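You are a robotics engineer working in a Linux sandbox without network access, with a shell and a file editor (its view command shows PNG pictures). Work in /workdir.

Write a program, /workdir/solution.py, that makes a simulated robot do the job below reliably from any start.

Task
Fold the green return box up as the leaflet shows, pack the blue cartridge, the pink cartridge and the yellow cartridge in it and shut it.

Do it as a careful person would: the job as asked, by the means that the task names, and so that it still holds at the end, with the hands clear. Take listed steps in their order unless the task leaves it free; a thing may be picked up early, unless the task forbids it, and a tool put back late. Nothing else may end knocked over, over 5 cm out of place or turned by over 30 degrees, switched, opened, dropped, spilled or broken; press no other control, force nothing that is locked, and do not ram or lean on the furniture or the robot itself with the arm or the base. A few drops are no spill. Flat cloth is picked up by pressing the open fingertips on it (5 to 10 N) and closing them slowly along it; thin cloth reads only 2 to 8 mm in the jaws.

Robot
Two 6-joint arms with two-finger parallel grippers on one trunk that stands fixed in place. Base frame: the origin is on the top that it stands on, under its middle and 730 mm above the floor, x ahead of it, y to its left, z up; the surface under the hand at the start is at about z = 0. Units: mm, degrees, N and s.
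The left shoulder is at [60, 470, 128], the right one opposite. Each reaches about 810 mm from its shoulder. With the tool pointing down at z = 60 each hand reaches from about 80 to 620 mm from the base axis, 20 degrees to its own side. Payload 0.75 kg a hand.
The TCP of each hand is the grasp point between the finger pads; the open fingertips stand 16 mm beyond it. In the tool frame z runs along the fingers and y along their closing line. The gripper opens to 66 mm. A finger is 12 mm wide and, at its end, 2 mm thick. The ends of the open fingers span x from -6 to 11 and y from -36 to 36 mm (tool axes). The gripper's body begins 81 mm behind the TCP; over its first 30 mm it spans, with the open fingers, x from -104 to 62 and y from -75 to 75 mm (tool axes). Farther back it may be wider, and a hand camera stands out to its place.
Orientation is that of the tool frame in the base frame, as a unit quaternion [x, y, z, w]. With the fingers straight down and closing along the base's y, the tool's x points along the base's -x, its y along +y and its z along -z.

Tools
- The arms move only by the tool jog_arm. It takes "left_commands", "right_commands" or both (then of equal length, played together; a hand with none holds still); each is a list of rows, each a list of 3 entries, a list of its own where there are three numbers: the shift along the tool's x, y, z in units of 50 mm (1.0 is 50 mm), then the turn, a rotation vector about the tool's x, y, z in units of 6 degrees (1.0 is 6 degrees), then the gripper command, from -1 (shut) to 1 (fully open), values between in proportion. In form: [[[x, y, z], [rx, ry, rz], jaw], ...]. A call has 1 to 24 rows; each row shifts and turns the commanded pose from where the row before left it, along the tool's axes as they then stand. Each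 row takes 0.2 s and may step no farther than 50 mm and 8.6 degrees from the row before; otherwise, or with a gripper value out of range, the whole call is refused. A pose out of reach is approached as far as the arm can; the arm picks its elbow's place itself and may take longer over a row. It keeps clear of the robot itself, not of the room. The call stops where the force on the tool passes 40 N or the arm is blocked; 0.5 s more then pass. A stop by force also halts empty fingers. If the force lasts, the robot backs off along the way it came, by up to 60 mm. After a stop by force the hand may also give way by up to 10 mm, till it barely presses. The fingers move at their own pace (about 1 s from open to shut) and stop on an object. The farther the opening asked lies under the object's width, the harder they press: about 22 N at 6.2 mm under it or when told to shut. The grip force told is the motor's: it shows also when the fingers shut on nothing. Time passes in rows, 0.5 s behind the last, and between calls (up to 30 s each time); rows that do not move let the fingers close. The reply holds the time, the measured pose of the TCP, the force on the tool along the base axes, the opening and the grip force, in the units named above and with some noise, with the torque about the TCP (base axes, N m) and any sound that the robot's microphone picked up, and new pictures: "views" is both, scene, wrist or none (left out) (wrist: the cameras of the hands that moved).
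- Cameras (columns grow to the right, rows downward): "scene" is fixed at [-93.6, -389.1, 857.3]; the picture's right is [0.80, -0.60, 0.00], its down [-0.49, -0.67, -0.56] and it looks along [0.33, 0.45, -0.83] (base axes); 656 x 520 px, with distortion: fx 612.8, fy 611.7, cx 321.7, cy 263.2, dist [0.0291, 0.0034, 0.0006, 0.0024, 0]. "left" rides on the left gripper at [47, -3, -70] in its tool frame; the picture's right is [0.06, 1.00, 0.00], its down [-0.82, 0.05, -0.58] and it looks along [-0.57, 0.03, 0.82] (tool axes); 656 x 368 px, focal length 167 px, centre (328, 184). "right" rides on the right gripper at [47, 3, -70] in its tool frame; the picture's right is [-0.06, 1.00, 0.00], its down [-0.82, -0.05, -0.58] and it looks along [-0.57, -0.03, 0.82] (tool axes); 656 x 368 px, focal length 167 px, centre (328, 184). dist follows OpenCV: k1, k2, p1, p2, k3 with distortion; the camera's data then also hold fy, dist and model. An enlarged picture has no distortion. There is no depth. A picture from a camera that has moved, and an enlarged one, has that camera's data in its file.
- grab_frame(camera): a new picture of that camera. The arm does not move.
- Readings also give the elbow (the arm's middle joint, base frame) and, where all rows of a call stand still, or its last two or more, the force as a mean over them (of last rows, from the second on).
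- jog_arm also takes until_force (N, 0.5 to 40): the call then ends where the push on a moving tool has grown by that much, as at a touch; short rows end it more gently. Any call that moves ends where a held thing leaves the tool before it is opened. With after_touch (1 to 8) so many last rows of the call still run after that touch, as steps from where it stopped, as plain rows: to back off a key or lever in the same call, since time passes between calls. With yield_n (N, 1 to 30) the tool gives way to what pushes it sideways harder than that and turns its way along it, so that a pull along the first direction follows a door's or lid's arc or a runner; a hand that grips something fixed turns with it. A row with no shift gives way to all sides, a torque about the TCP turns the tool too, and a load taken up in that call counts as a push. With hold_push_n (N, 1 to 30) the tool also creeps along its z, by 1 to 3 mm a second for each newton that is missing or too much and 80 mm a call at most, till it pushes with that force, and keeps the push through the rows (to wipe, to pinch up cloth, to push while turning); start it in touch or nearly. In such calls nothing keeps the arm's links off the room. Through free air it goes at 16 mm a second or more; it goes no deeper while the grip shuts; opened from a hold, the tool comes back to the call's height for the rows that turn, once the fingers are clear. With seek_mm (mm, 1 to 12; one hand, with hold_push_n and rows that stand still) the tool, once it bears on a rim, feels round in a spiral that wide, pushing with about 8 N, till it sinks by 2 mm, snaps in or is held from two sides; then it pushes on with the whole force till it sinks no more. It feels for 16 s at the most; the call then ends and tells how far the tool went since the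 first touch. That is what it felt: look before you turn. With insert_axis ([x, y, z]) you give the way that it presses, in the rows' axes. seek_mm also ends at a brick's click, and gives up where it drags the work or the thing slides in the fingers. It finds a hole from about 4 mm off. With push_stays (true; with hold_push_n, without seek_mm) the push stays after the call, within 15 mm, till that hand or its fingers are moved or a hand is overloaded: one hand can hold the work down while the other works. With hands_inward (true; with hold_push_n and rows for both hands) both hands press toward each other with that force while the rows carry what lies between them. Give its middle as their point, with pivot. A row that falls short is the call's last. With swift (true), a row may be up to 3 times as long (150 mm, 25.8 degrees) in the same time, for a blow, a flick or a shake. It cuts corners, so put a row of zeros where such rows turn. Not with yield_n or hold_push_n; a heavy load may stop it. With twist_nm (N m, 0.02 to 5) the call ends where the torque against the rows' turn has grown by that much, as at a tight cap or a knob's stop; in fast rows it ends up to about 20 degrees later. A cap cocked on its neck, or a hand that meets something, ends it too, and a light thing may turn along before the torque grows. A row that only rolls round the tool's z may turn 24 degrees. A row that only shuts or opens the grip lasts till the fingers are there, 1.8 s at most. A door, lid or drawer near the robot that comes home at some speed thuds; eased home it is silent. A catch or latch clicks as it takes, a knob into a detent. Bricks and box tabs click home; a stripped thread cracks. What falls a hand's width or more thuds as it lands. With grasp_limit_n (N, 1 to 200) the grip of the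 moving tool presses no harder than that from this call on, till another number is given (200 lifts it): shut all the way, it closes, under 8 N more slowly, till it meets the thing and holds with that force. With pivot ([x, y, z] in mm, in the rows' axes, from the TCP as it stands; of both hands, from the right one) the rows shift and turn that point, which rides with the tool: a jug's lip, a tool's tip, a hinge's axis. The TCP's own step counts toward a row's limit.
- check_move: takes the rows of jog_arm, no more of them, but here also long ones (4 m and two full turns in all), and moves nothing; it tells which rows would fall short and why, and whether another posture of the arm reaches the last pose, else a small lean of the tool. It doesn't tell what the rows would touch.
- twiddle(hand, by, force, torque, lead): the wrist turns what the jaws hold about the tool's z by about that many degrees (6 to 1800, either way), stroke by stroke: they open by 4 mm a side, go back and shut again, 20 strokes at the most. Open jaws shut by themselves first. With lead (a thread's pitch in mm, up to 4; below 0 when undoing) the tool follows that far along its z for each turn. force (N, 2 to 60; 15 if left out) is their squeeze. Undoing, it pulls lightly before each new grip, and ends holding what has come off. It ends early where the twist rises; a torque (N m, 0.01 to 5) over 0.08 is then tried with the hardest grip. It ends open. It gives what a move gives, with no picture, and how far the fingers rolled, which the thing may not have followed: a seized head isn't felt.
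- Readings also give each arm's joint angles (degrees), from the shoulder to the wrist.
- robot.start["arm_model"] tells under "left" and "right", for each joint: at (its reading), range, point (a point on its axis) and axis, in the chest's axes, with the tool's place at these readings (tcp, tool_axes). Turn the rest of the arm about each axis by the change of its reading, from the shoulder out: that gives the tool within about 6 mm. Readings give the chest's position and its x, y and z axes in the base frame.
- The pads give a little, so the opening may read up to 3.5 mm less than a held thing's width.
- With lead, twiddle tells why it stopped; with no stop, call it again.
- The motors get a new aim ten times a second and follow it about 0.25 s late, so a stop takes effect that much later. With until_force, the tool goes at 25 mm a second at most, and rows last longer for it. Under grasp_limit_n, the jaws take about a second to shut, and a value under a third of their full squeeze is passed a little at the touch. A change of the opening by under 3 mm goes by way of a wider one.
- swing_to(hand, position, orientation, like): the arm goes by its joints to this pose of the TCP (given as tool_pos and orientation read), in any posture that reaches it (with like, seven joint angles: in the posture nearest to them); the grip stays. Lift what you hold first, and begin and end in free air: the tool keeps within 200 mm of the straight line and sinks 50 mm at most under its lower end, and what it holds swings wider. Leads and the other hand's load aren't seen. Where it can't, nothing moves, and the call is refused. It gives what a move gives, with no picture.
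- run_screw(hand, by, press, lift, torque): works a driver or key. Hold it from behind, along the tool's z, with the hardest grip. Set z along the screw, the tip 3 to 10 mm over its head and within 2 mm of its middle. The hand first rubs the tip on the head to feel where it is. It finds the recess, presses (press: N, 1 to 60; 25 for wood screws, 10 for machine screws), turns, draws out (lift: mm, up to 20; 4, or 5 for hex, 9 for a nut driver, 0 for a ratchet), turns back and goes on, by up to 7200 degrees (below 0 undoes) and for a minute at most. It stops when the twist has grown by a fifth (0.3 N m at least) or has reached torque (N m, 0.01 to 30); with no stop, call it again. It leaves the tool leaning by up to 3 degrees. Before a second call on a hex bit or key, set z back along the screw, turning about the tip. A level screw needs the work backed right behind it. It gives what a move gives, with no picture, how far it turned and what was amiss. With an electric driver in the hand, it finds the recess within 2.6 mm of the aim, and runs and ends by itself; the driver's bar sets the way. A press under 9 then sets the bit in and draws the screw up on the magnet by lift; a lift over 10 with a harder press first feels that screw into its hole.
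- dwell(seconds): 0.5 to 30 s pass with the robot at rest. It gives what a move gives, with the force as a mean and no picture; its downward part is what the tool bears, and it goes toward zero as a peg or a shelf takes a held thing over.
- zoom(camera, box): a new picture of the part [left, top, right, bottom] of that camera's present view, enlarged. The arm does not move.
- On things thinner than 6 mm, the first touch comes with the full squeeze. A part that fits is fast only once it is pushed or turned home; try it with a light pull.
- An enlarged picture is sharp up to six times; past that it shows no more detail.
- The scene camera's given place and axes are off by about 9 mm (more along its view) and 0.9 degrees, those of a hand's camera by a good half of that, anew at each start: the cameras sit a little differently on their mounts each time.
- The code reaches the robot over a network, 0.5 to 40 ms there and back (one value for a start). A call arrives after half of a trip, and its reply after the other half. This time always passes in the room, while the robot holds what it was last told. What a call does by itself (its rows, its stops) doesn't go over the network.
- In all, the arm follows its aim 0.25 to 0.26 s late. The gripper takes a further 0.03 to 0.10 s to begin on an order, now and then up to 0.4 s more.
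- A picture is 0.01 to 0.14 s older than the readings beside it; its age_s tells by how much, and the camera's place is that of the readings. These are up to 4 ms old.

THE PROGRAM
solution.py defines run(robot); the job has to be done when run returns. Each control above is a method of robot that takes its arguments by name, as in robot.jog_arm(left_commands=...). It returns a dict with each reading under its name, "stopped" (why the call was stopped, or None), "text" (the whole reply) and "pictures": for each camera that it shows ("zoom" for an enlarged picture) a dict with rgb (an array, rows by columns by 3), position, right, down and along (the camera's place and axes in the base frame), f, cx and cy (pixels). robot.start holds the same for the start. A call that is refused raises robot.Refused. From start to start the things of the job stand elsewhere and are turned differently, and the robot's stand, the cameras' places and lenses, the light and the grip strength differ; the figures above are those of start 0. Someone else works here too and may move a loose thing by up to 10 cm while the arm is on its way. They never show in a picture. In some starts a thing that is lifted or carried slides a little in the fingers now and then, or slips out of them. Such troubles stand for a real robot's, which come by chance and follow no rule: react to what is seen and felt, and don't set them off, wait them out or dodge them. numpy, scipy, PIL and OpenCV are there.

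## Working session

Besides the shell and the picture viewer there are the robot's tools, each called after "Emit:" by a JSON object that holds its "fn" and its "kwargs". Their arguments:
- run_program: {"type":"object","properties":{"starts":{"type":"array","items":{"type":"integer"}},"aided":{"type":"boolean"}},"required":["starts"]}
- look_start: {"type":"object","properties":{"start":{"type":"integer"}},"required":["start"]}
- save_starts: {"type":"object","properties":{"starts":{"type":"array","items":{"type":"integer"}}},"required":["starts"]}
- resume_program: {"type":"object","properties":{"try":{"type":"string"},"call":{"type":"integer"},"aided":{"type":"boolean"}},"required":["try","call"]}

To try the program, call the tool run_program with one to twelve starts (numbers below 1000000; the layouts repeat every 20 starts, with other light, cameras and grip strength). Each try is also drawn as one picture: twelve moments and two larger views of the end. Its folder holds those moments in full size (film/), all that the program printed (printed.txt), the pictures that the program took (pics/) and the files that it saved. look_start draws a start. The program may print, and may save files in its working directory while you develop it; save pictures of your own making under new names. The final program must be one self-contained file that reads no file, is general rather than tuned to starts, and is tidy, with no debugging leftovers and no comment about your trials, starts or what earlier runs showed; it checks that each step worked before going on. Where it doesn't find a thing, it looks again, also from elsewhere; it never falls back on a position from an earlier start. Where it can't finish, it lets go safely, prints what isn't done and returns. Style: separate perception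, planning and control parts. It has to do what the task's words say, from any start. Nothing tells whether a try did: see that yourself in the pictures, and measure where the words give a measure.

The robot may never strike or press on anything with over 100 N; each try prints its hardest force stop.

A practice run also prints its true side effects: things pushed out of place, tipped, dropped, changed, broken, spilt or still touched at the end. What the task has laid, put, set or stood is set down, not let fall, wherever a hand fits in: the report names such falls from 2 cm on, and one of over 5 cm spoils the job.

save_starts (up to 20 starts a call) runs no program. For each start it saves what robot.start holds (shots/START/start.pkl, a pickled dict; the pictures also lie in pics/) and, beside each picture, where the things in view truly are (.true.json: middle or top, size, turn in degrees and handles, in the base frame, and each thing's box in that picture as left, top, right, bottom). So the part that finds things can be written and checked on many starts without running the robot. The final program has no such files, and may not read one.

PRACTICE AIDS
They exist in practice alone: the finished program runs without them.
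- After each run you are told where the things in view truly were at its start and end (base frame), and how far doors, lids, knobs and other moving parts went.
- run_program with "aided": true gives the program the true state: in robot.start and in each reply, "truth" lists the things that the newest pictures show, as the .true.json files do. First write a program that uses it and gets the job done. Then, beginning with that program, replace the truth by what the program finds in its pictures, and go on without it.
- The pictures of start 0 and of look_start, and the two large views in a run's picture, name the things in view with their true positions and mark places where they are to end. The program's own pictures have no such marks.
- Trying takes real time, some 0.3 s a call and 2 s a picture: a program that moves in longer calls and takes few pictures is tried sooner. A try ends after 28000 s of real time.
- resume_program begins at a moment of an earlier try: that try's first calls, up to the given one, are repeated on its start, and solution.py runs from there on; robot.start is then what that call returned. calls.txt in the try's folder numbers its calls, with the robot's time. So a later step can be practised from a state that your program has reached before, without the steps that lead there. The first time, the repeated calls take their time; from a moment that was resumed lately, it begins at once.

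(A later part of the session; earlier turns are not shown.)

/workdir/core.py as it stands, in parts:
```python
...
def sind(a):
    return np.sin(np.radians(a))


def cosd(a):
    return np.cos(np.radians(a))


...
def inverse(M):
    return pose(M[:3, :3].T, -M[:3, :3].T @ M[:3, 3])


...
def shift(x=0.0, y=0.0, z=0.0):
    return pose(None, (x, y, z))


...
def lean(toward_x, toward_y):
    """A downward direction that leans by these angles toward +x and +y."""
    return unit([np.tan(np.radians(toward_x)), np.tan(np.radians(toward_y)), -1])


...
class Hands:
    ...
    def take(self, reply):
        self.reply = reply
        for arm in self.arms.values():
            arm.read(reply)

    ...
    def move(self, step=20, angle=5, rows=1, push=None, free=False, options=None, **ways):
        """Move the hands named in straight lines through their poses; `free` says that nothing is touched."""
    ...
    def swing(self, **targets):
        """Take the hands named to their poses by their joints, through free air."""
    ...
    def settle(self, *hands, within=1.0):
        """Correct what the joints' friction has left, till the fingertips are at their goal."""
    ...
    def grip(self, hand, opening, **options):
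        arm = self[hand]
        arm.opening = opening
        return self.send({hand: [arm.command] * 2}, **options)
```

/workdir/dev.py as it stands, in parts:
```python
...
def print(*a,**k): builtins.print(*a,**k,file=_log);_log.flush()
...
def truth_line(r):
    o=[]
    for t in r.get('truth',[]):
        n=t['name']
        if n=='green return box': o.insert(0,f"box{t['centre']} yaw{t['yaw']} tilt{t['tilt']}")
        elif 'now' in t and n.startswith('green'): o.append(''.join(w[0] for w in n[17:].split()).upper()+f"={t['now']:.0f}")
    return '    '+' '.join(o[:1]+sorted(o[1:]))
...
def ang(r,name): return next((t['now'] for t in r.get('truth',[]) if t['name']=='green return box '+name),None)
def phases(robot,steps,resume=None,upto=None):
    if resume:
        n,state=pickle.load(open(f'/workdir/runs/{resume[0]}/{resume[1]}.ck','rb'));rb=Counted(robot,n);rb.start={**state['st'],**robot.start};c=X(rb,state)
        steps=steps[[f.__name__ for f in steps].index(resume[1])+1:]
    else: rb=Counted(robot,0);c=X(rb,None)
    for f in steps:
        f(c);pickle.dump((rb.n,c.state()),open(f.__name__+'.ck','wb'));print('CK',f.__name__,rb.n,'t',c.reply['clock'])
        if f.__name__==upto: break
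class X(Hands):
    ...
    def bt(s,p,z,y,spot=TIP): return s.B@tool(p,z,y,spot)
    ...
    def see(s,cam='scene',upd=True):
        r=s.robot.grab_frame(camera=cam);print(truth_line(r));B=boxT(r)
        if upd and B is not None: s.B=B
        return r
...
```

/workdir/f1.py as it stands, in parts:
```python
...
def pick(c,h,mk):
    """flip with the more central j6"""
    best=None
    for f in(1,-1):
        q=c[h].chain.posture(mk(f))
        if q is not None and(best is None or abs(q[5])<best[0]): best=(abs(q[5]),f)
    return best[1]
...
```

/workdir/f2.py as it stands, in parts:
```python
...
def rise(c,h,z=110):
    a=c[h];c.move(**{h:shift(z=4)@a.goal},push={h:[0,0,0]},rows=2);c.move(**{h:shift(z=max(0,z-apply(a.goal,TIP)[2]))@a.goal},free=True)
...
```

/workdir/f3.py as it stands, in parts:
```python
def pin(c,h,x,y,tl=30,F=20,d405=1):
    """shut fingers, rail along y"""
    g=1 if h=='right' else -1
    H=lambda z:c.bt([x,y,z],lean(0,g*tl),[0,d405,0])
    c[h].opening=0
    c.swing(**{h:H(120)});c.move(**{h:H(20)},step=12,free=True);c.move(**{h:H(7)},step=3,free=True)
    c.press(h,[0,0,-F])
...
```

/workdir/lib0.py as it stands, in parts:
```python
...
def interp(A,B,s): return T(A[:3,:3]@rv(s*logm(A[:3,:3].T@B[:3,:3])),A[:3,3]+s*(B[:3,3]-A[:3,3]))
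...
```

```bash
cd /workdir; cat > f4.py <<'E'
A_=np.array([0,-61.5,1.5])
e_=lambda b:np.array([0,-cosd(b),sind(b)]);n_=lambda b:np.array([0,sind(b),cosd(b)])
def lift(c,h):
    a=c[h];a.opening=66;t=15
    def M(al,f,out=0,up=0):
        return c.bt(A_+e_(al)*np.interp(al,[0,30],[64,65])+[0,-out,up],lean(0,t),[0,f,0],(2.5,-f*33,15))
    def N(al,f,out=0,up=0):
        d=np.array([0,-out,up]);s=14
        if al<72: return c.bt(A_+e_(al)*66+d,lean(0,t),[0,f,0],(2.5,-f*(33+s*.07),16-s))
        return c.bt(A_+e_(al)*52+d,lean(0,t),[0,f,0],(2.5,-f*33,16))
    a0=max(0,ang(c.reply,'front wall'));f=pick(c,h,lambda f:M(a0,f));c.f=f
    c.swing(**{h:M(a0,f,12,90)});c.move(**{h:M(a0,f,12,10)},free=True);c.move(**{h:M(a0,f,10,3)},step=4,free=True);c.settle(h)
    c.move(**{h:[M(a0,f,7,-1),M(a0,f,0,-1)]},step=2);g=a0;print(a.miss,truth_line(c.reply))
    for g1 in(20,40,62):
        c.move(**{h:[M(x,f) for x in np.linspace(g,g1,5)[1:]]});g=g1;print(g1,a.miss,truth_line(c.reply))
    c.take(c.robot.dwell(seconds=4));c.move(**{h:[M(x,f) for x in(50,40,30)]+[M(30,f,10),N(30,f,10)]},step=6);print(a.miss,truth_line(c.reply));g=30
    for g1 in(45,60,75,90):
        c.move(**{h:[N(x,f) for x in np.linspace(g,g1,5)]});g=g1;print(g1,a.miss,truth_line(c.reply))
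    c.see(upd=False)
def cup(c,h,rows):
    a=c[h];f=1 if (inverse(c.B)@a.goal)[1,1]>0 else -1
    M=lambda r,t,op:c.bt(A_+e_(90)*r-n_(90)*1,lean(0,t),[0,f,0],(2.5,-f*max(op,9.6)/2,16))
    for r,t,op in rows:
        a.opening=op;c.move(**{h:M(r,t,op)},step=5,rows=3);print(r,t,a.width,c.reply[h+'_grasp_force'],a.miss,truth_line(c.reply))
E
cat > e7.py <<'E'
def creased(c): pass
def raised(c):
    rise(c,'left');pin(c,'left',0,38,40);c.see();lift(c,'right')
def cupped(c):
    h='right';cup(c,h,[(52,15,50),(42,15,50),(33,15,48),(26,15,44),(21,15,40)])
    rise(c,'left',40);c.move(left=shift(y=60,z=60)@c['left'].goal);c.see()
    cup(c,h,[(23,5,32),(22,0,22),(20,0,14),(20,0,0),(20,0,0),(16,0,0)]);c.see();c.grip(h,30);rise(c,h);c.see()
def run(robot): phases(robot,[creased,raised,cupped],('035_start13','creased'))
E
./mk f1.py f2.py f3.py f4.py e7.py
```

```text
(no output)
```

Emit:
{"fn": "resume_program", "kwargs": {"try": "runs/035_start13", "call": 201, "aided": true}}

```text
start 13: the program ran to its end; ended at 418 s after 46 calls; force stops 0; side effects: none; picture: runs/037_start13/film.png
truly, at the start (base frame, mm): green return box middle [295.0, 174.0, 2.0], turned -7.0 degrees; blue cartridge middle [189.0, -112.0, 8.0], turned 153.0 degrees; green return box inside top [295.0, 176.0, 3.0], turned -7.0 degrees; pink cartridge middle [448.0, -62.0, 8.0], turned 85.0 degrees; yellow cartridge middle [424.0, -152.0, 8.0], turned 16.0 degrees; green return box right side middle [404.0, 160.0, 2.0], turned to -0.0 degrees (shut 90.0, open 0.0); green return box right front ear middle [393.0, 73.0, 2.0], turned to -0.0 degrees (shut 90.0, open 0.0); green return box right back ear middle [415.0, 247.0, 2.0], turned to 0.0 degrees (shut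 90.0, open 0.0); green return box front wall middle [283.0, 84.0, 2.0], turned to -0.0 degrees (shut 90.0, open 0.0); green return box back wall middle [306.0, 264.0, 2.0], turned to -0.0 degrees (shut 90.0, open 0.0); green return box wall top middle [279.0, 52.0, 2.0], turned to -0.0 degrees (shut 90.0, open 0.0); green return box inner wall middle [275.0, 20.0, 2.0], turned to -0.0 degrees (shut 90.0, open 0.0); green return box right lid wing middle [414.0, 340.0, 2.0], turned to 0.0 degrees (shut 90.0, open 0.0); green return box lid middle [316.0, 349.0, 2.0], turned to -0.0 degrees (shut 90.0, open 0.0); leaflet middle [598.0, 319.0, 133.0], turned -88.0 degrees; green return box left side middle [185.0, 187.0, 2.0], turned to -0.0 degrees (shut 90.0, open 0.0)
truly, at the end (base frame, mm): green return box middle [205.0, 67.0, 2.0], turned -4.0 degrees; blue cartridge middle [154.0, -188.0, 8.0], turned 174.0 degrees; green return box inside top [205.0, 69.0, 3.0], turned -4.0 degrees; pink cartridge middle [448.0, -62.0, 8.0], turned 85.0 degrees; yellow cartridge middle [424.0, -152.0, 8.0], turned 16.0 degrees; green return box left back ear middle [152.0, 132.0, 35.0], turned to 84.8 degrees (shut 90.0, open 0.0); green return box right front ear middle [258.0, 2.0, 35.0], turned to 84.7 degrees (shut 90.0, open 0.0); green return box right back ear middle [266.0, 123.0, 35.0], turned to 86.2 degrees (shut 90.0, open 0.0); green return box left front ear middle [144.0, 10.0, 35.0], turned to 84.4 degrees (shut 90.0, open 0.0); green return box back wall middle [211.0, 158.0, 2.0], turned to 0.0 degrees (shut 90.0, open 0.0); green return box inner wall middle [195.0, -63.0, 31.0], turned to 73.8 degrees (shut 90.0, open 0.0); green return box front wall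 middle [198.0, -24.0, 2.0], turned to 0.0 degrees (shut 90.0, open 0.0); green return box lid middle [218.0, 243.0, 2.0], turned to -0.0 degrees (shut 90.0, open 0.0); green return box right side middle [291.0, 61.0, 30.0], turned to 80.6 degrees (shut 90.0, open 0.0); green return box wall top middle [196.0, -56.0, 2.0], turned to 8.3 degrees (shut 90.0, open 0.0); green return box left side middle [119.0, 73.0, 30.0], turned to 81.1 degrees (shut 90.0, open 0.0)
truly, parts that move: green return box right side turns from 90 (shut) to 0 (open) degrees: -0 at the start, -0 to 80.7 on the way, 80.6 at the end; green return box right front ear turns from 90 (shut) to 0 (open) degrees: -0 at the start, -0 to 84.8 on the way, 84.7 at the end; green return box right back ear turns from 90 (shut) to 0 (open) degrees: 0 at the start, 0 to 86.3 on the way, 86.2 at the end; green return box front wall turns from 90 (shut) to 0 (open) degrees: -0 at the start, -0.1 to 2.6 on the way, 0 at the end; green return box back wall turns from 90 (shut) to 0 (open) degrees: -0 at the start, -0 to 0.1 on the way, 0 at the end; green return box wall top turns from 90 (shut) to 0 (open) degrees: -0 at the start, -0 to 12.7 on the way, 8.3 at the end; green return box inner wall turns from 90 (shut) to 0 (open) degrees: -0 at the start, -0 to 99.2 on the way, 73.8 at the end; green return box right lid wing turns from 90 (shut) to 0 (open) degrees: 0 at the start, 0 to 0 on the way, 0 at the end
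```

```bash
cd /workdir; ./lg | sed 's/ [LR]BE=8[4-7]//g; s/ tilt0//g'
```

```text
 box[205, 67, 1] yaw-4 IW=92 LFE=84 LS=81 RFE=85 RS=81 WT=12
[-1.2 1.6 -2.1] box[205, 67, 1] yaw-4 IW=92 LFE=84 LS=81 RFE=85 RS=81 WT=12
20 [-1.8 0.7 0.5] box[205, 67, 1] yaw-4 FW=2 IW=93 LFE=84 LS=81 RFE=85 RS=81 WT=12
40 [-2.1 0.9 0.3] box[205, 67, 1] yaw-4 FW=3 IW=99 LFE=84 LS=81 RFE=85 RS=81 WT=13
62 [-0.7 -0.5 -0.4] box[205, 67, 1] yaw-4 FW=1 IW=93 LFE=84 LS=81 RFE=85 RS=81 WT=12
[0.6 -1.4 -3.2] box[205, 67, 1] yaw-4 IW=58 LFE=84 LS=81 RFE=85 RS=81 WT=7
45 [-0.8 -0.5 -1. ] box[205, 67, 1] yaw-4 IW=74 LFE=84 LS=81 RFE=85 RS=81 WT=8
60 [-1.3 -2. -0.9] box[205, 67, 1] yaw-4 IW=74 LFE=84 LS=81 RFE=85 RS=81 WT=8
75 [-1.3 -0.2 -1.1] box[205, 67, 1] yaw-4 IW=74 LFE=84 LS=81 RFE=85 RS=81 WT=8
90 [-2.1 -2.2 -1.5] box[205, 67, 1] yaw-4 IW=74 LFE=84 LS=81 RFE=85 RS=81 WT=8 | box[205, 67, 1] yaw-4 IW=74 LFE=84 LS=81 RFE=85 RS=81 WT=8
CK raised 227 t 398.1
52 15 50.1 0.1 [0.3 -3.3 -0.9] box[205, 67, 1] yaw-4 IW=74 LFE=84 LS=81 RFE=85 RS=81 WT=8
42 15 50.1 0.1 [-0.3 -2.4 -1.2] box[205, 67, 1] yaw-4 IW=74 LFE=84 LS=81 RFE=85 RS=81 WT=8
33 15 48 0 [-0.5 -1.4 -0.5] box[205, 67, 1] yaw-4 IW=74 LFE=84 LS=81 RFE=85 RS=81 WT=8
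26 15 43.6 0.2 [0.7 -3.2 -1. ] box[205, 67, 1] yaw-4 IW=74 LFE=84 LS=81 RFE=85 RS=81 WT=8
21 15 39.7 0.1 [-0. -2.4 -0.2] box[205, 67, 1] yaw-4 IW=74 LFE=84 LS=81 RFE=85 RS=81 WT=8 | box[205, 67, 2] yaw-4 IW=74 LFE=84 LS=81 RFE=85 RS=81 WT=8
23 5 32.1 0 [-0.7 -0.9 -0.7] box[205, 67, 2] yaw-4 IW=74 LFE=84 LS=81 RFE=85 RS=81 WT=8
22 0 21.7 0.1 [-0.8 -2.2 -1.2] box[205, 67, 2] yaw-4 IW=74 LFE=84 LS=81 RFE=85 RS=81 WT=8
20 0 13.9 0 [-0.4 -3.7 -0.2] box[205, 67, 2] yaw-4 IW=74 LFE=84 LS=81 RFE=85 RS=81 WT=8
20 0 0 24 [-0.1 -2.8 -1.1] box[205, 67, 2] yaw-4 IW=74 LFE=84 LS=81 RFE=85 RS=81 WT=8
20 0 0 23.9 [-0.1 -2.7 -1.2] box[205, 67, 2] yaw-4 IW=74 LFE=84 LS=81 RFE=85 RS=81 WT=8
16 0 0 23.6 [-0.8 -4.4 -4. ] box[205, 67, 2] yaw-4 IW=74 LFE=84 LS=81 RFE=85 RS=81 WT=8 | box[205, 67, 2] yaw-4 IW=74 LFE=84 LS=81 RFE=85 RS=81 WT=8 | box[205, 67, 2] yaw-4 IW=74 LFE=84 LS=81 RFE=85 RS=81 WT=8
CK cupped 247 t 418
```

```bash
cd /workdir
cat > f4.py <<'E'
A_=np.array([0,-61.5,1.5])
e_=lambda b:np.array([0,-cosd(b),sind(b)]);n_=lambda b:np.array([0,sind(b),cosd(b)])
def chain(al,ga,r):
    wt=min(12,ga/4);return A_+58.2*e_(al)+6.6*e_(al+wt)+r*e_(al+ga)-1.5*n_(al+ga)
def crease(c,h):
    a=c[h];g0=ang(c.reply,'inner wall');s=12;a.opening=66
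    def M(al,ga,f,out=0,up=0):
        d=np.array([0,-out,up]);b=al+ga;z=lean(0,np.interp(b,[80,130],[5,22]))
        if b<82: return c.bt(chain(al,ga,55)+d,z,[0,f,0],(2.5,-f*34,16-s))
        return c.bt(chain(al,ga,55-s)+d,z,[0,f,0],(2.5,-f*np.interp(b,[100,170],[33,33.6]),16))
    f=pick(c,h,lambda f:M(0,g0,f))
    c.swing(**{h:M(0,g0,f,10,90)});c.move(**{h:M(0,g0,f,10,10)},free=True);c.move(**{h:M(0,g0,f,10)},step=4,free=True);c.settle(h)
    c.move(**{h:M(0,g0,f,3)},step=3);g=(0,g0)
    for g1,w in[((2,45),0),((6,72),0),((48,80),4),((22,98),0),((12,130),0),((10,172),8)]:
        c.move(**{h:[M(*x,f) for x in np.linspace(g,g1,7)[1:]]});g=g1;print(g1,a.miss,truth_line(c.reply))
        if w: c.take(c.robot.dwell(seconds=w))
    c.move(**{h:[M(*x,f) for x in np.linspace(g,(16,90),10)[1:]]+[M(16,90,f,12,0)]});c.see()
def lift(c,h):
    a=c[h];a.opening=66;t=15;f=1 if (inverse(c.B)@a.goal)[1,1]>0 else -1
    a0=ang(c.reply,'front wall');s0=min(13,65*sind(a0)-1)
    def N(al,out=0,up=0):
        d=np.array([0,-out,up]);s=np.interp(al,[30,70],[s0,14])
        if al<72: return c.bt(A_+e_(al)*65+d,lean(0,t),[0,f,0],(2.5,-f*(33+s*.07),16-s))
        return c.bt(A_+e_(al)*52+d,lean(0,t),[0,f,0],(2.5,-f*33,16))
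    c.move(**{h:[N(a0,12,45),N(a0,12,8)]},free=True);c.move(**{h:N(a0,10)},step=4,free=True);c.settle(h);g=a0
    for g1 in(30,45,60,75,90):
        c.move(**{h:[N(x) for x in np.linspace(g,g1,5)]},step=4);g=g1;print(g1,a.miss,truth_line(c.reply))
    c.see(upd=False)
def cup(c,h,rows):
    a=c[h];f=1 if (inverse(c.B)@a.goal)[1,1]>0 else -1
    M=lambda r,t,op:c.bt(A_+e_(90)*r-n_(90)*1,lean(0,t),[0,f,0],(2.5,-f*max(op,9.6)/2,16))
    for r,t,op in rows:
        a.opening=op;c.move(**{h:M(r,t,op)},step=5,rows=3);print(r,t,a.width,c.reply[h+'_grasp_force'],a.miss,truth_line(c.reply))
E
cat > e7.py <<'E'
def iw(c): pass
def creased(c):
    rise(c,'left');c.swing(right=c.bt([0,-190,120],lean(0,10),[0,1,0]));pin(c,'left',0,38,40);c.see();crease(c,'right')
def raised(c): lift(c,'right')
def cupped(c):
    h='right';cup(c,h,[(52,15,50),(42,15,50),(33,15,48),(26,15,44),(21,15,40)])
    rise(c,'left',40);c.move(left=shift(y=60,z=60)@c['left'].goal);c.see()
    cup(c,h,[(23,5,32),(22,0,22),(20,0,14),(20,0,0),(20,0,0),(16,0,0)]);c.see();c.grip(h,30);rise(c,h);c.see()
def run(robot): phases(robot,[iw,creased,raised,cupped],('034_start13','iw'))
E
./mk f1.py f2.py f3.py f4.py e7.py
```

```text
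(no output)
```

Emit:
{"fn": "resume_program", "kwargs": {"try": "runs/034_start13", "call": 184, "aided": true}}

```text
start 13: the program ran to its end; ended at 417 s after 59 calls; force stops 0; side effects: none; picture: runs/038_start13/film.png
truly, at the start (base frame, mm): green return box middle [295.0, 174.0, 2.0], turned -7.0 degrees; blue cartridge middle [189.0, -112.0, 8.0], turned 153.0 degrees; green return box inside top [295.0, 176.0, 3.0], turned -7.0 degrees; pink cartridge middle [448.0, -62.0, 8.0], turned 85.0 degrees; yellow cartridge middle [424.0, -152.0, 8.0], turned 16.0 degrees; green return box right side middle [404.0, 160.0, 2.0], turned to -0.0 degrees (shut 90.0, open 0.0); green return box right front ear middle [393.0, 73.0, 2.0], turned to -0.0 degrees (shut 90.0, open 0.0); green return box right back ear middle [415.0, 247.0, 2.0], turned to 0.0 degrees (shut 90.0, open 0.0); green return box front wall middle [283.0, 84.0, 2.0], turned to -0.0 degrees (shut 90.0, open 0.0); green return box back wall middle [306.0, 264.0, 2.0], turned to -0.0 degrees (shut 90.0, open 0.0); green return box wall top middle [279.0, 52.0, 2.0], turned to -0.0 degrees (shut 90.0, open 0.0); green return box inner wall middle [275.0, 20.0, 2.0], turned to -0.0 degrees (shut 90.0, open 0.0); green return box right lid wing middle [414.0, 340.0, 2.0], turned to 0.0 degrees (shut 90.0, open 0.0); green return box lid middle [316.0, 349.0, 2.0], turned to -0.0 degrees (shut 90.0, open 0.0); leaflet middle [598.0, 319.0, 133.0], turned -88.0 degrees; green return box left side middle [185.0, 187.0, 2.0], turned to -0.0 degrees (shut 90.0, open 0.0)
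truly, at the end (base frame, mm): green return box middle [207.0, 89.0, 3.0], turned -3.0 degrees; blue cartridge middle [154.0, -188.0, 8.0], turned 174.0 degrees; green return box inside top [207.0, 90.0, 4.0], turned -3.0 degrees; pink cartridge middle [448.0, -62.0, 8.0], turned 85.0 degrees; yellow cartridge middle [424.0, -152.0, 8.0], turned 16.0 degrees; green return box inner wall middle [202.0, 13.0, 65.0], turned to 95.7 degrees (shut 90.0, open 0.0); green return box right back ear middle [267.0, 145.0, 37.0], turned to 85.4 degrees (shut 90.0, open 0.0); green return box left back ear middle [155.0, 152.0, 36.0], turned to 84.0 degrees (shut 90.0, open 0.0); green return box wall top middle [201.0, -11.0, 50.0], turned to 7.9 degrees (shut 90.0, open 0.0); green return box back wall middle [212.0, 179.0, 5.0], turned to 1.0 degrees (shut 90.0, open 0.0); green return box front wall middle [202.0, 9.0, 24.0], turned to 52.1 degrees (shut 90.0, open 0.0); green return box right front ear middle [259.0, 24.0, 34.0], turned to 85.5 degrees (shut 90.0, open 0.0); green return box left front ear middle [148.0, 31.0, 34.0], turned to 86.0 degrees (shut 90.0, open 0.0); green return box lid middle [217.0, 265.0, 9.0], turned to 0.3 degrees (shut 90.0, open 0.0); green return box right side middle [292.0, 83.0, 32.0], turned to 82.0 degrees (shut 90.0, open 0.0); green return box left side middle [122.0, 93.0, 32.0], turned to 83.5 degrees (shut 90.0, open 0.0)
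truly, parts that move: green return box right side turns from 90 (shut) to 0 (open) degrees: -0 at the start, -0 to 86.3 on the way, 82 at the end; green return box right front ear turns from 90 (shut) to 0 (open) degrees: -0 at the start, -0 to 91.2 on the way, 85.5 at the end; green return box right back ear turns from 90 (shut) to 0 (open) degrees: 0 at the start, 0 to 86.3 on the way, 85.4 at the end; green return box front wall turns from 90 (shut) to 0 (open) degrees: -0 at the start, -0 to 90.6 on the way, 52.1 at the end; green return box back wall turns from 90 (shut) to 0 (open) degrees: -0 at the start, -0.4 to 1 on the way, 1 at the end; green return box wall top turns from 90 (shut) to 0 (open) degrees: -0 at the start, -0.2 to 22.3 on the way, 7.9 at the end; green return box inner wall turns from 90 (shut) to 0 (open) degrees: -0 at the start, -0 to 154.7 on the way, 95.7 at the end; green return box right lid wing turns from 90 (shut) to 0 (open) degrees: 0 at the start, 0 to 0 on the way, 0 at the end
```

```bash
cd /workdir; ./lg | sed 's/ [LR]BE=8[4-7]//g; s/ tilt0//g'
```

```text
 box[204, 67, 1] yaw-4 IW=16 LFE=84 LS=81 RFE=85 RS=81
(2, 45) [-1.7 4. 0. ] box[204, 67, 1] yaw-4 FW=3 IW=32 LFE=84 LS=81 RFE=85 RS=81 WT=8
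(6, 72) [-3.4 3.8 0.3] box[204, 67, 1] yaw-4 FW=9 IW=51 LFE=84 LS=81 RFE=85 RS=81 WT=13
(48, 80) [-3.8 2.2 -1.7] box[204, 67, 1] yaw-4 FW=51 IW=59 LFE=84 LS=81 RFE=85 RS=81 WT=13
(22, 98) [-3.8 -0.5 -5.8] box[204, 67, 1] yaw-4 FW=30 IW=77 LFE=84 LS=81 RFE=85 RS=81 WT=11
(12, 130) [-4.1 -0.2 -2.1] box[204, 67, 1] yaw-4 FW=18 IW=118 LFE=84 LS=81 RFE=85 RS=81 WT=11
(10, 172) [-4.4 -1.1 -5.1] box[204, 67, 1] yaw-4 FW=14 IW=155 LFE=86 LS=81 RFE=85 RS=81 WT=15 | box[205, 67, 1] yaw-4 FW=19 IW=92 LFE=86 LS=81 RFE=85 RS=81 WT=5
CK creased 211 t 379.1
30 [-1.4 0.5 -2.8] box[205, 67, 1] yaw-4 FW=31 IW=92 LFE=86 LS=81 RFE=85 RS=81 WT=5
45 [-1.5 1.5 -0.6] box[205, 67, 1] yaw-4 FW=44 IW=92 LFE=86 LS=81 RFE=85 RS=81 WT=5
60 [-1.8 2. -0.3] box[205, 67, 1] yaw-4 FW=59 IW=92 LFE=86 LS=81 RFE=85 RS=81 WT=5
75 [-1.9 2.5 0.6] box[205, 67, 1] yaw-4 FW=74 IW=92 LFE=86 LS=81 RFE=86 RS=80 WT=5
90 [-1.9 2.4 0.1] box[205, 67, 1] yaw-4 FW=89 IW=92 LFE=90 LS=81 RFE=90 RS=80 WT=5 | box[205, 67, 1] yaw-4 FW=89 IW=92 LFE=90 LS=81 RFE=90 RS=80 WT=5
CK raised 223 t 395.3
52 15 50.4 1 [-2. 0.1 0. ] box[205, 67, 1] yaw-4 FW=91 IW=88 LFE=91 LS=80 RFE=91 RS=80 WT=4
42 15 50.4 0.9 [-1.8 0.4 -4.1] box[205, 67, 1] yaw-4 FW=90 IW=94 LFE=91 LS=80 RFE=91 RS=80 WT=5
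33 15 48.9 2.5 [-1.3 0.1 -8.4] box[205, 67, 1] yaw-4 FW=91 IW=100 LFE=92 LS=80 RFE=91 RS=80 WT=5
26 15 46.4 7.2 [-1.5 -1.1 -12.5] box[205, 67, 1] yaw-4 FW=90 IW=106 LFE=91 LS=81 RFE=90 RS=80 WT=5
21 15 41.4 12.5 [-1.8 -1.1 -16.6] box[205, 67, 1] yaw-4 FW=90 IW=109 LFE=90 LS=81 RFE=90 RS=81 WT=6
 CUT stopped in row 2 (right hand): the held thing left the tool; the commanded pose is now the measured one [] | box[206, 74, 2] yaw-4 FW=90 IW=114 LFE=90 LS=83 RFE=90 RS=83 WT=8
 CUT stopped in row 3 (right hand): the held thing left the tool; the commanded pose is now the measured one []
23 5 33.7 2.3 [0. 0. 0.] box[207, 82, 2] yaw-3 FW=90 IW=116 LFE=90 LS=83 RFE=90 RS=83 WT=8
22 0 24 12.4 [-4.7 -8.3 -25.6] box[208, 82, 2] yaw-3 FW=90 IW=120 LFE=90 LS=84 RFE=90 RS=84 WT=11
20 0 19.5 26.7 [-4.2 -9.3 -27.4] box[208, 81, 2] yaw-3 FW=90 IW=122 LFE=90 LS=85 RFE=90 RS=85 WT=16
20 0 18.6 22.2 [-4.3 -10.1 -27.4] box[208, 80, 2] yaw-3 FW=90 IW=122 LFE=90 LS=85 RFE=90 RS=85 WT=18
20 0 15.7 27.5 [-4.1 -9.2 -27.2] box[208, 80, 2] yaw-3 FW=90 IW=126 LFE=90 LS=86 RFE=90 RS=86 WT=20
16 0 14.9 24.3 [-4.1 -8.8 -31.1] box[208, 80, 2] yaw-3 FW=90 IW=126 LFE=90 LS=86 RFE=90 RS=86 WT=22 | box[208, 80, 2] yaw-3 FW=90 IW=126 LFE=90 LS=86 RFE=90 RS=86 WT=22 | box[207, 89, 4] yaw-3 tilt1 BW=1 FW=53 IW=96 LFE=86 LS=84 RFE=86 RS=82 WT=8
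CK cupped 243 t 416.8
```

```bash
cd /workdir && ls && cat core.py
```

```text
calfit.pkl
core.py
dev.py
devhead.py
e1.py
e2.py
e3.py
e4.py
e5.py
e6.py
e7.py
e8.py
f1.py
f2.py
f3.py
f4.py
geo.py
kin.py
last
lay.py
lg
lib0.py
lib1.py
mk
mos.py
pics
runs
shots
solution.py
start0
t.py
t2.py
t3.py
t4.py
t5.py
t6.py
t7.py
v
import numpy as np
import cv2
from scipy.optimize import least_squares
from scipy.spatial import cKDTree
from scipy.spatial.transform import Rotation

HANDS = ('left', 'right')
UP = np.array([0.0, 0.0, 1.0])


class Trouble(Exception):
    """A step could not be done."""


# ---------------------------------------------------------------- geometry

def unit(v):
    v = np.asarray(v, float)
    return v / np.linalg.norm(v)


def sind(a):
    return np.sin(np.radians(a))


def cosd(a):
    return np.cos(np.radians(a))


def rot(vector):
    return cv2.Rodrigues(np.asarray(vector, float))[0]


def rotvec(R):
    return Rotation.from_matrix(R).as_rotvec()


def pose(R=None, p=(0, 0, 0)):
    M = np.eye(4)
    if R is not None:
        M[:3, :3] = R
    M[:3, 3] = p
    return M


def inverse(M):
    return pose(M[:3, :3].T, -M[:3, :3].T @ M[:3, 3])


def apply(M, points):
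    return np.asarray(points, float) @ M[:3, :3].T + M[:3, 3]


def shift(x=0.0, y=0.0, z=0.0):
    return pose(None, (x, y, z))


def turn(axis, degrees, about=(0, 0, 0)):
    R = rot(unit(axis) * np.radians(degrees))
    return pose(R, about - R @ np.asarray(about, float))


def planar(x, y, yaw):
    return shift(x, y) @ turn(UP, yaw)


def yaw_of(M):
    return np.degrees(np.arctan2(M[1, 0], M[0, 0]))


def wrap(degrees, period=360):
    return (degrees + period / 2) % period - period / 2


def between(A, B, s):
    return pose(A[:3, :3] @ rot(s * rotvec(A[:3, :3].T @ B[:3, :3])), A[:3, 3] + s * (B[:3, 3] - A[:3, 3]))


def apart(A, B):
    """Distance (mm) and angle (degrees) between two poses."""
    return np.linalg.norm(A[:3, 3] - B[:3, 3]), np.degrees(np.linalg.norm(rotvec(A[:3, :3].T @ B[:3, :3])))


def nearest_rotation(columns):
    u, _, v = np.linalg.svd(columns)
    return u @ v


TIP = (2.5, 0, 16)


def lean(toward_x, toward_y):
    """A downward direction that leans by these angles toward +x and +y."""
    return unit([np.tan(np.radians(toward_x)), np.tan(np.radians(toward_y)), -1])


def tool(point, along, closing, spot=TIP):
    """The tool pose that puts its `spot` on `point`, with the fingers along `along`."""
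    z = unit(along)
    y = unit(closing - z * (z @ closing))
    R = np.stack([np.cross(y, z), y, z], 1)
    return pose(R, point - R @ np.asarray(spot, float))


# ---------------------------------------------------------------- arm model

class Chain:
    """Kinematics of one arm, and how its soft joints trail their command."""
    USED = [0, 1, 3, 4, 5, 6]
    COMPLIANCE = np.radians([0.62, 0.165, 0.165, 0.78, 0.6, 1.5])
    FRICTION = np.radians([0.30, 0.24, 0.47, 0.18, 0.16, 0.33])
    FRICTION_PER_NM = np.radians([0, 0.07, 0, 0, 0, 0])
    MASSES = np.array([0, 0.8, 0.32, 0.41, 0.12, 0.6])

    def __init__(self, start, hand):
        model = start['arm_model'][hand]
        chest = np.array([0, 0, round(start['chest position'][2])])
        self.at = np.radians(model['at'])[self.USED]
        self.limits = np.radians(model['range'])[self.USED]
        self.points = np.array(model['point'])[self.USED] + chest
        self.axes = np.array([unit(model['axis'][i]) for i in self.USED])
        self.home = pose(nearest_rotation(np.array(model['tool_axes']).T), model['tcp'] + chest)
        self.shoulder = self.points[1]

    def links(self, q):
        """The tool pose and each joint's point and axis."""
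        R, p = np.eye(3), np.zeros(3)
        points, axes = np.empty((6, 3)), np.empty((6, 3))
        for i in range(6):
            points[i], axes[i] = R @ self.points[i] + p, R @ self.axes[i]
            step = rot(self.axes[i] * (q[i] - self.at[i]))
            R = R @ step
            p = points[i] - R @ self.points[i]
        return pose(R, p) @ self.home, points, axes

    def forward(self, q):
        return self.links(q)[0]

    def solve(self, target, q):
        """Joint angles near q for this pose, or None if it is out of reach."""
        q = np.array(q, float)
        for _ in range(40):
            M, points, axes = self.links(q)
            error = np.r_[target[:3, 3] - M[:3, 3], 200 * rotvec(target[:3, :3] @ M[:3, :3].T)]
            if np.abs(error).max() < 0.02:
                return q
            J = np.r_[np.cross(axes, M[:3, 3] - points).T, 200 * axes.T]
            step = np.linalg.solve(J.T @ J + 4 * np.eye(6), J.T @ error)
            q += step * min(1, 0.4 / np.abs(step).max())
        return None

    def posture(self, target):
        """The elbow-up joint angles for this pose, or None."""
        wrist = apply(target, (0, 0, -200)) - self.shoulder
        home = self.points[4] - self.shoulder
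        q = np.radians([0, 20, 85, 0, 75, 0])
        q[0] = self.at[0] + self.axes[0, 2] * np.radians(wrap(np.degrees(
            np.arctan2(wrist[1], wrist[0]) - np.arctan2(home[1], home[0]))))
        roll = self.forward(q)[:3, :3].T @ target[:3, :3]
        q[5] = np.arctan2(roll[1, 0] - roll[0, 1], roll[0, 0] + roll[1, 1]) * np.sign(self.axes[5] @ self.home[:3, 2])
        q = self.solve(target, q)
        if q is None:
            return None
        q[[3, 5]] = np.radians(wrap(np.degrees(q[[3, 5]])))
        return q if self.allows(q) else None

    def allows(self, q, margin=3.0):
        margin = np.radians([margin, margin, margin + 12, margin, margin, margin])
        return q is not None and np.all(q > self.limits[:, 0] + margin) and np.all(q < self.limits[:, 1] - margin)

    def loading(self, q, push):
        """How far the command must lead to bear the weight and push with the fingertips; and the dead band."""
        M, points, axes = self.links(q)
        centres = np.r_[(points[:-1] + points[1:]) / 2, [apply(M, (-15, 0, -100))]]
        weight = np.array([axes[j] @ np.cross(self.MASSES[j:] @ (centres[j:] - points[j]), -9.81e-3 * UP)
                           for j in range(6)])
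        torque = np.cross(axes, apply(M, TIP) - points) @ push / 1000 - weight
        return self.COMPLIANCE * torque, self.FRICTION + self.FRICTION_PER_NM * np.abs(torque)


class Arm:
    """What is known of one arm: its calibration, its goal and the command that the robot holds."""

    def __init__(self, start, hand):
        self.hand = hand
        self.chain = Chain(start, hand)
        self.offsets = np.zeros(6)
        self.opening = 66.0
        self.read(start)
        self.restart()

    def read(self, reply):
        self.reading = pose(Rotation.from_quat(reply[self.hand + '_orientation']).as_matrix(),
                            reply[self.hand + '_tool_pos'])
        joints = np.radians(reply[self.hand + '_joint angles'])[Chain.USED]
        solved = self.chain.solve(self.reading, joints)
        self.measured = joints if solved is None else solved
        self.force = np.array(reply[self.hand + '_contact_force'])
        self.width = reply[self.hand + '_gripper_width']

    def restart(self):
        """Take up the state in which the robot's command is the measured pose."""
        self.command = self.reading
        self.q = self.measured.copy()
        self.aim = self.q.copy()
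        self.play = np.zeros(6)
        self.trim = np.zeros(6)
        self.push = np.zeros(3)

    @property
    def goal(self):
        return self.chain.forward(self.q + self.offsets)

    @property
    def actual(self):
        return self.chain.forward(self.measured + self.offsets)

    @property
    def miss(self):
        """From where the fingertips are to where they should be."""
        return apply(self.goal, TIP) - apply(self.actual, TIP)

    def joints_along(self, poses):
        q, path = self.q + self.offsets, []
        for target in poses:
            q = self.chain.solve(target, q)
            if not self.chain.allows(q):
                raise Trouble(f'the {self.hand} arm cannot reach {np.round(target[:3, 3])}')
            path.append(q - self.offsets)
        return path

    def command_for(self, q, push):
        """Take q as the next goal; the pose to command, with sag, friction and the push allowed for."""
        lead, band = self.chain.loading(q, push)
        self.play = np.clip(self.play + 3 * (q + lead - self.aim) / band, -1, 1)
        self.q, self.aim, self.push = q, q + lead, push
        return self.chain.forward(self.aim + self.play * band + self.trim)


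# ---------------------------------------------------------------- control

class Hands:
    """Moves the two arms."""

    def __init__(self, robot):
        self.robot = robot
        self.arms = {hand: Arm(robot.start, hand) for hand in HANDS}
        self.reply = robot.start

    def __getitem__(self, hand):
        return self.arms[hand]

    def take(self, reply):
        self.reply = reply
        for arm in self.arms.values():
            arm.read(reply)

    def send(self, commands, **options):
        """Play commanded poses; False if the robot cut them short."""
        count = len(next(iter(commands.values())))
        for first in range(0, count, 24):
            rows = {}
            for hand, poses in commands.items():
                arm = self[hand]
                rows[hand + '_commands'] = []
                for M in poses[first:first + 24]:
                    step = inverse(arm.command) @ M
                    rows[hand + '_commands'].append([(step[:3, 3] / 50).tolist(),
                                                     (np.degrees(rotvec(step[:3, :3])) / 6).tolist(),
                                                     float(arm.opening / 33 - 1)])
                    arm.command = M
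            self.take(self.robot.jog_arm(**rows, **options))
            if self.reply['stopped'] or 'short' in self.reply['text']:
                print('  CUT', self.reply['stopped'], [l[:200] for l in self.reply['text'].split('\n') if 'short' in l])  # DEV
                for hand in commands:
                    self[hand].restart()
                return False
        return True

    def follow(self, paths, push=None, **options):
        """Play joint paths of equal length while each hand's push goes over to the one given."""
        commands = {}
        for hand, path in paths.items():
            arm = self[hand]
            before = arm.push
            after = before if push is None or hand not in push else np.asarray(push[hand], float)
            commands[hand] = []
            last = arm.command
            for i, q in enumerate(path):
                M = arm.command_for(q, before + (after - before) * (i + 1) / len(path))
                commands[hand].append((last, M))
                last = M
        rows = {hand: [] for hand in paths}
        for steps in zip(*commands.values()):
            parts = int(max(max(d / 48, a / 8.3) for d, a in (apart(*step) for step in steps))) + 1
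            for hand, (A, B) in zip(paths, steps):
                rows[hand] += [between(A, B, (k + 1) / parts) for k in range(parts)]
        return self.send(rows, **options)

    def move(self, step=20, angle=5, rows=1, push=None, free=False, options=None, **ways):
        """Move the hands named in straight lines through their poses; `free` says that nothing is touched."""
        ways = {hand: [self[hand].goal] + (way if isinstance(way, list) else [way]) for hand, way in ways.items()}
        poses = {hand: [] for hand in ways}
        for legs in zip(*(zip(way[:-1], way[1:]) for way in ways.values())):
            parts = max(rows, int(max(max(d / step, a / angle) for d, a in (apart(*leg) for leg in legs))) + 1)
            for hand, (A, B) in zip(ways, legs):
                poses[hand] += [between(A, B, (k + 1) / parts) for k in range(parts)]
        done = self.follow({hand: self[hand].joints_along(poses[hand]) for hand in ways}, push, **(options or {}))
        if done and free:
            for hand in ways:
                arm = self[hand]
                arm.trim += 0.35 * (arm.q - arm.measured)
        return done

    def swing(self, **targets):
        """Take the hands named to their poses by their joints, through free air."""
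        ends = {}
        for hand, target in targets.items():
            q = self[hand].chain.posture(target)
            if q is None:
                raise Trouble(f'the {hand} arm cannot reach {np.round(target[:3, 3])}')
            ends[hand] = q - self[hand].offsets
        pace = np.radians([4, 4, 5, 7, 7, 7.5])
        parts = int(max(np.abs((q - self[hand].q) / pace).max() for hand, q in ends.items())) + 2
        return self.follow({hand: list(np.linspace(self[hand].q, q, parts + 1)[1:]) for hand, q in ends.items()})

    def settle(self, *hands, within=1.0):
        """Correct what the joints' friction has left, till the fingertips are at their goal."""
        for _ in range(4):
            commands = {}
            for hand in hands:
                arm = self[hand]
                if np.linalg.norm(arm.miss) < within:
                    continue
                error = arm.q - arm.measured
                band = arm.chain.loading(arm.q, arm.push)[1]
                wrong = np.abs(error) > np.radians(0.07)
                same = wrong & (error * arm.play > 0)
                arm.trim += np.where(same, 0.9 * error, 0)
                arm.play = np.where(wrong & ~same, 0.75 * np.sign(error), arm.play)
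                commands[hand] = [arm.chain.forward(arm.aim + arm.play * band + arm.trim)] * 2
            if not commands or not self.send(commands):
                return

    def press(self, hand, force, travel=25):
        """Push with this force (base axes) and go on along it till the fingertips bear on something."""
        arm = self[hand]
        way = unit(force)
        start = apply(arm.goal, TIP)
        for _ in range(8):
            before = apply(arm.actual, TIP)
            if not self.follow({hand: [arm.q] * 3}, {hand: force}):
                return False
            ahead = -arm.miss @ way
            arm.q = arm.joints_along([pose(None, ahead * way) @ arm.goal])[0]
            if abs(ahead) < 0.8 and np.linalg.norm(apply(arm.actual, TIP) - before) < 1.5:
                return True
            if (apply(arm.goal, TIP) - start) @ way > travel:
                break
        return False

    def grip(self, hand, opening, **options):
        arm = self[hand]
        arm.opening = opening
        return self.send({hand: [arm.command] * 2}, **options)
```

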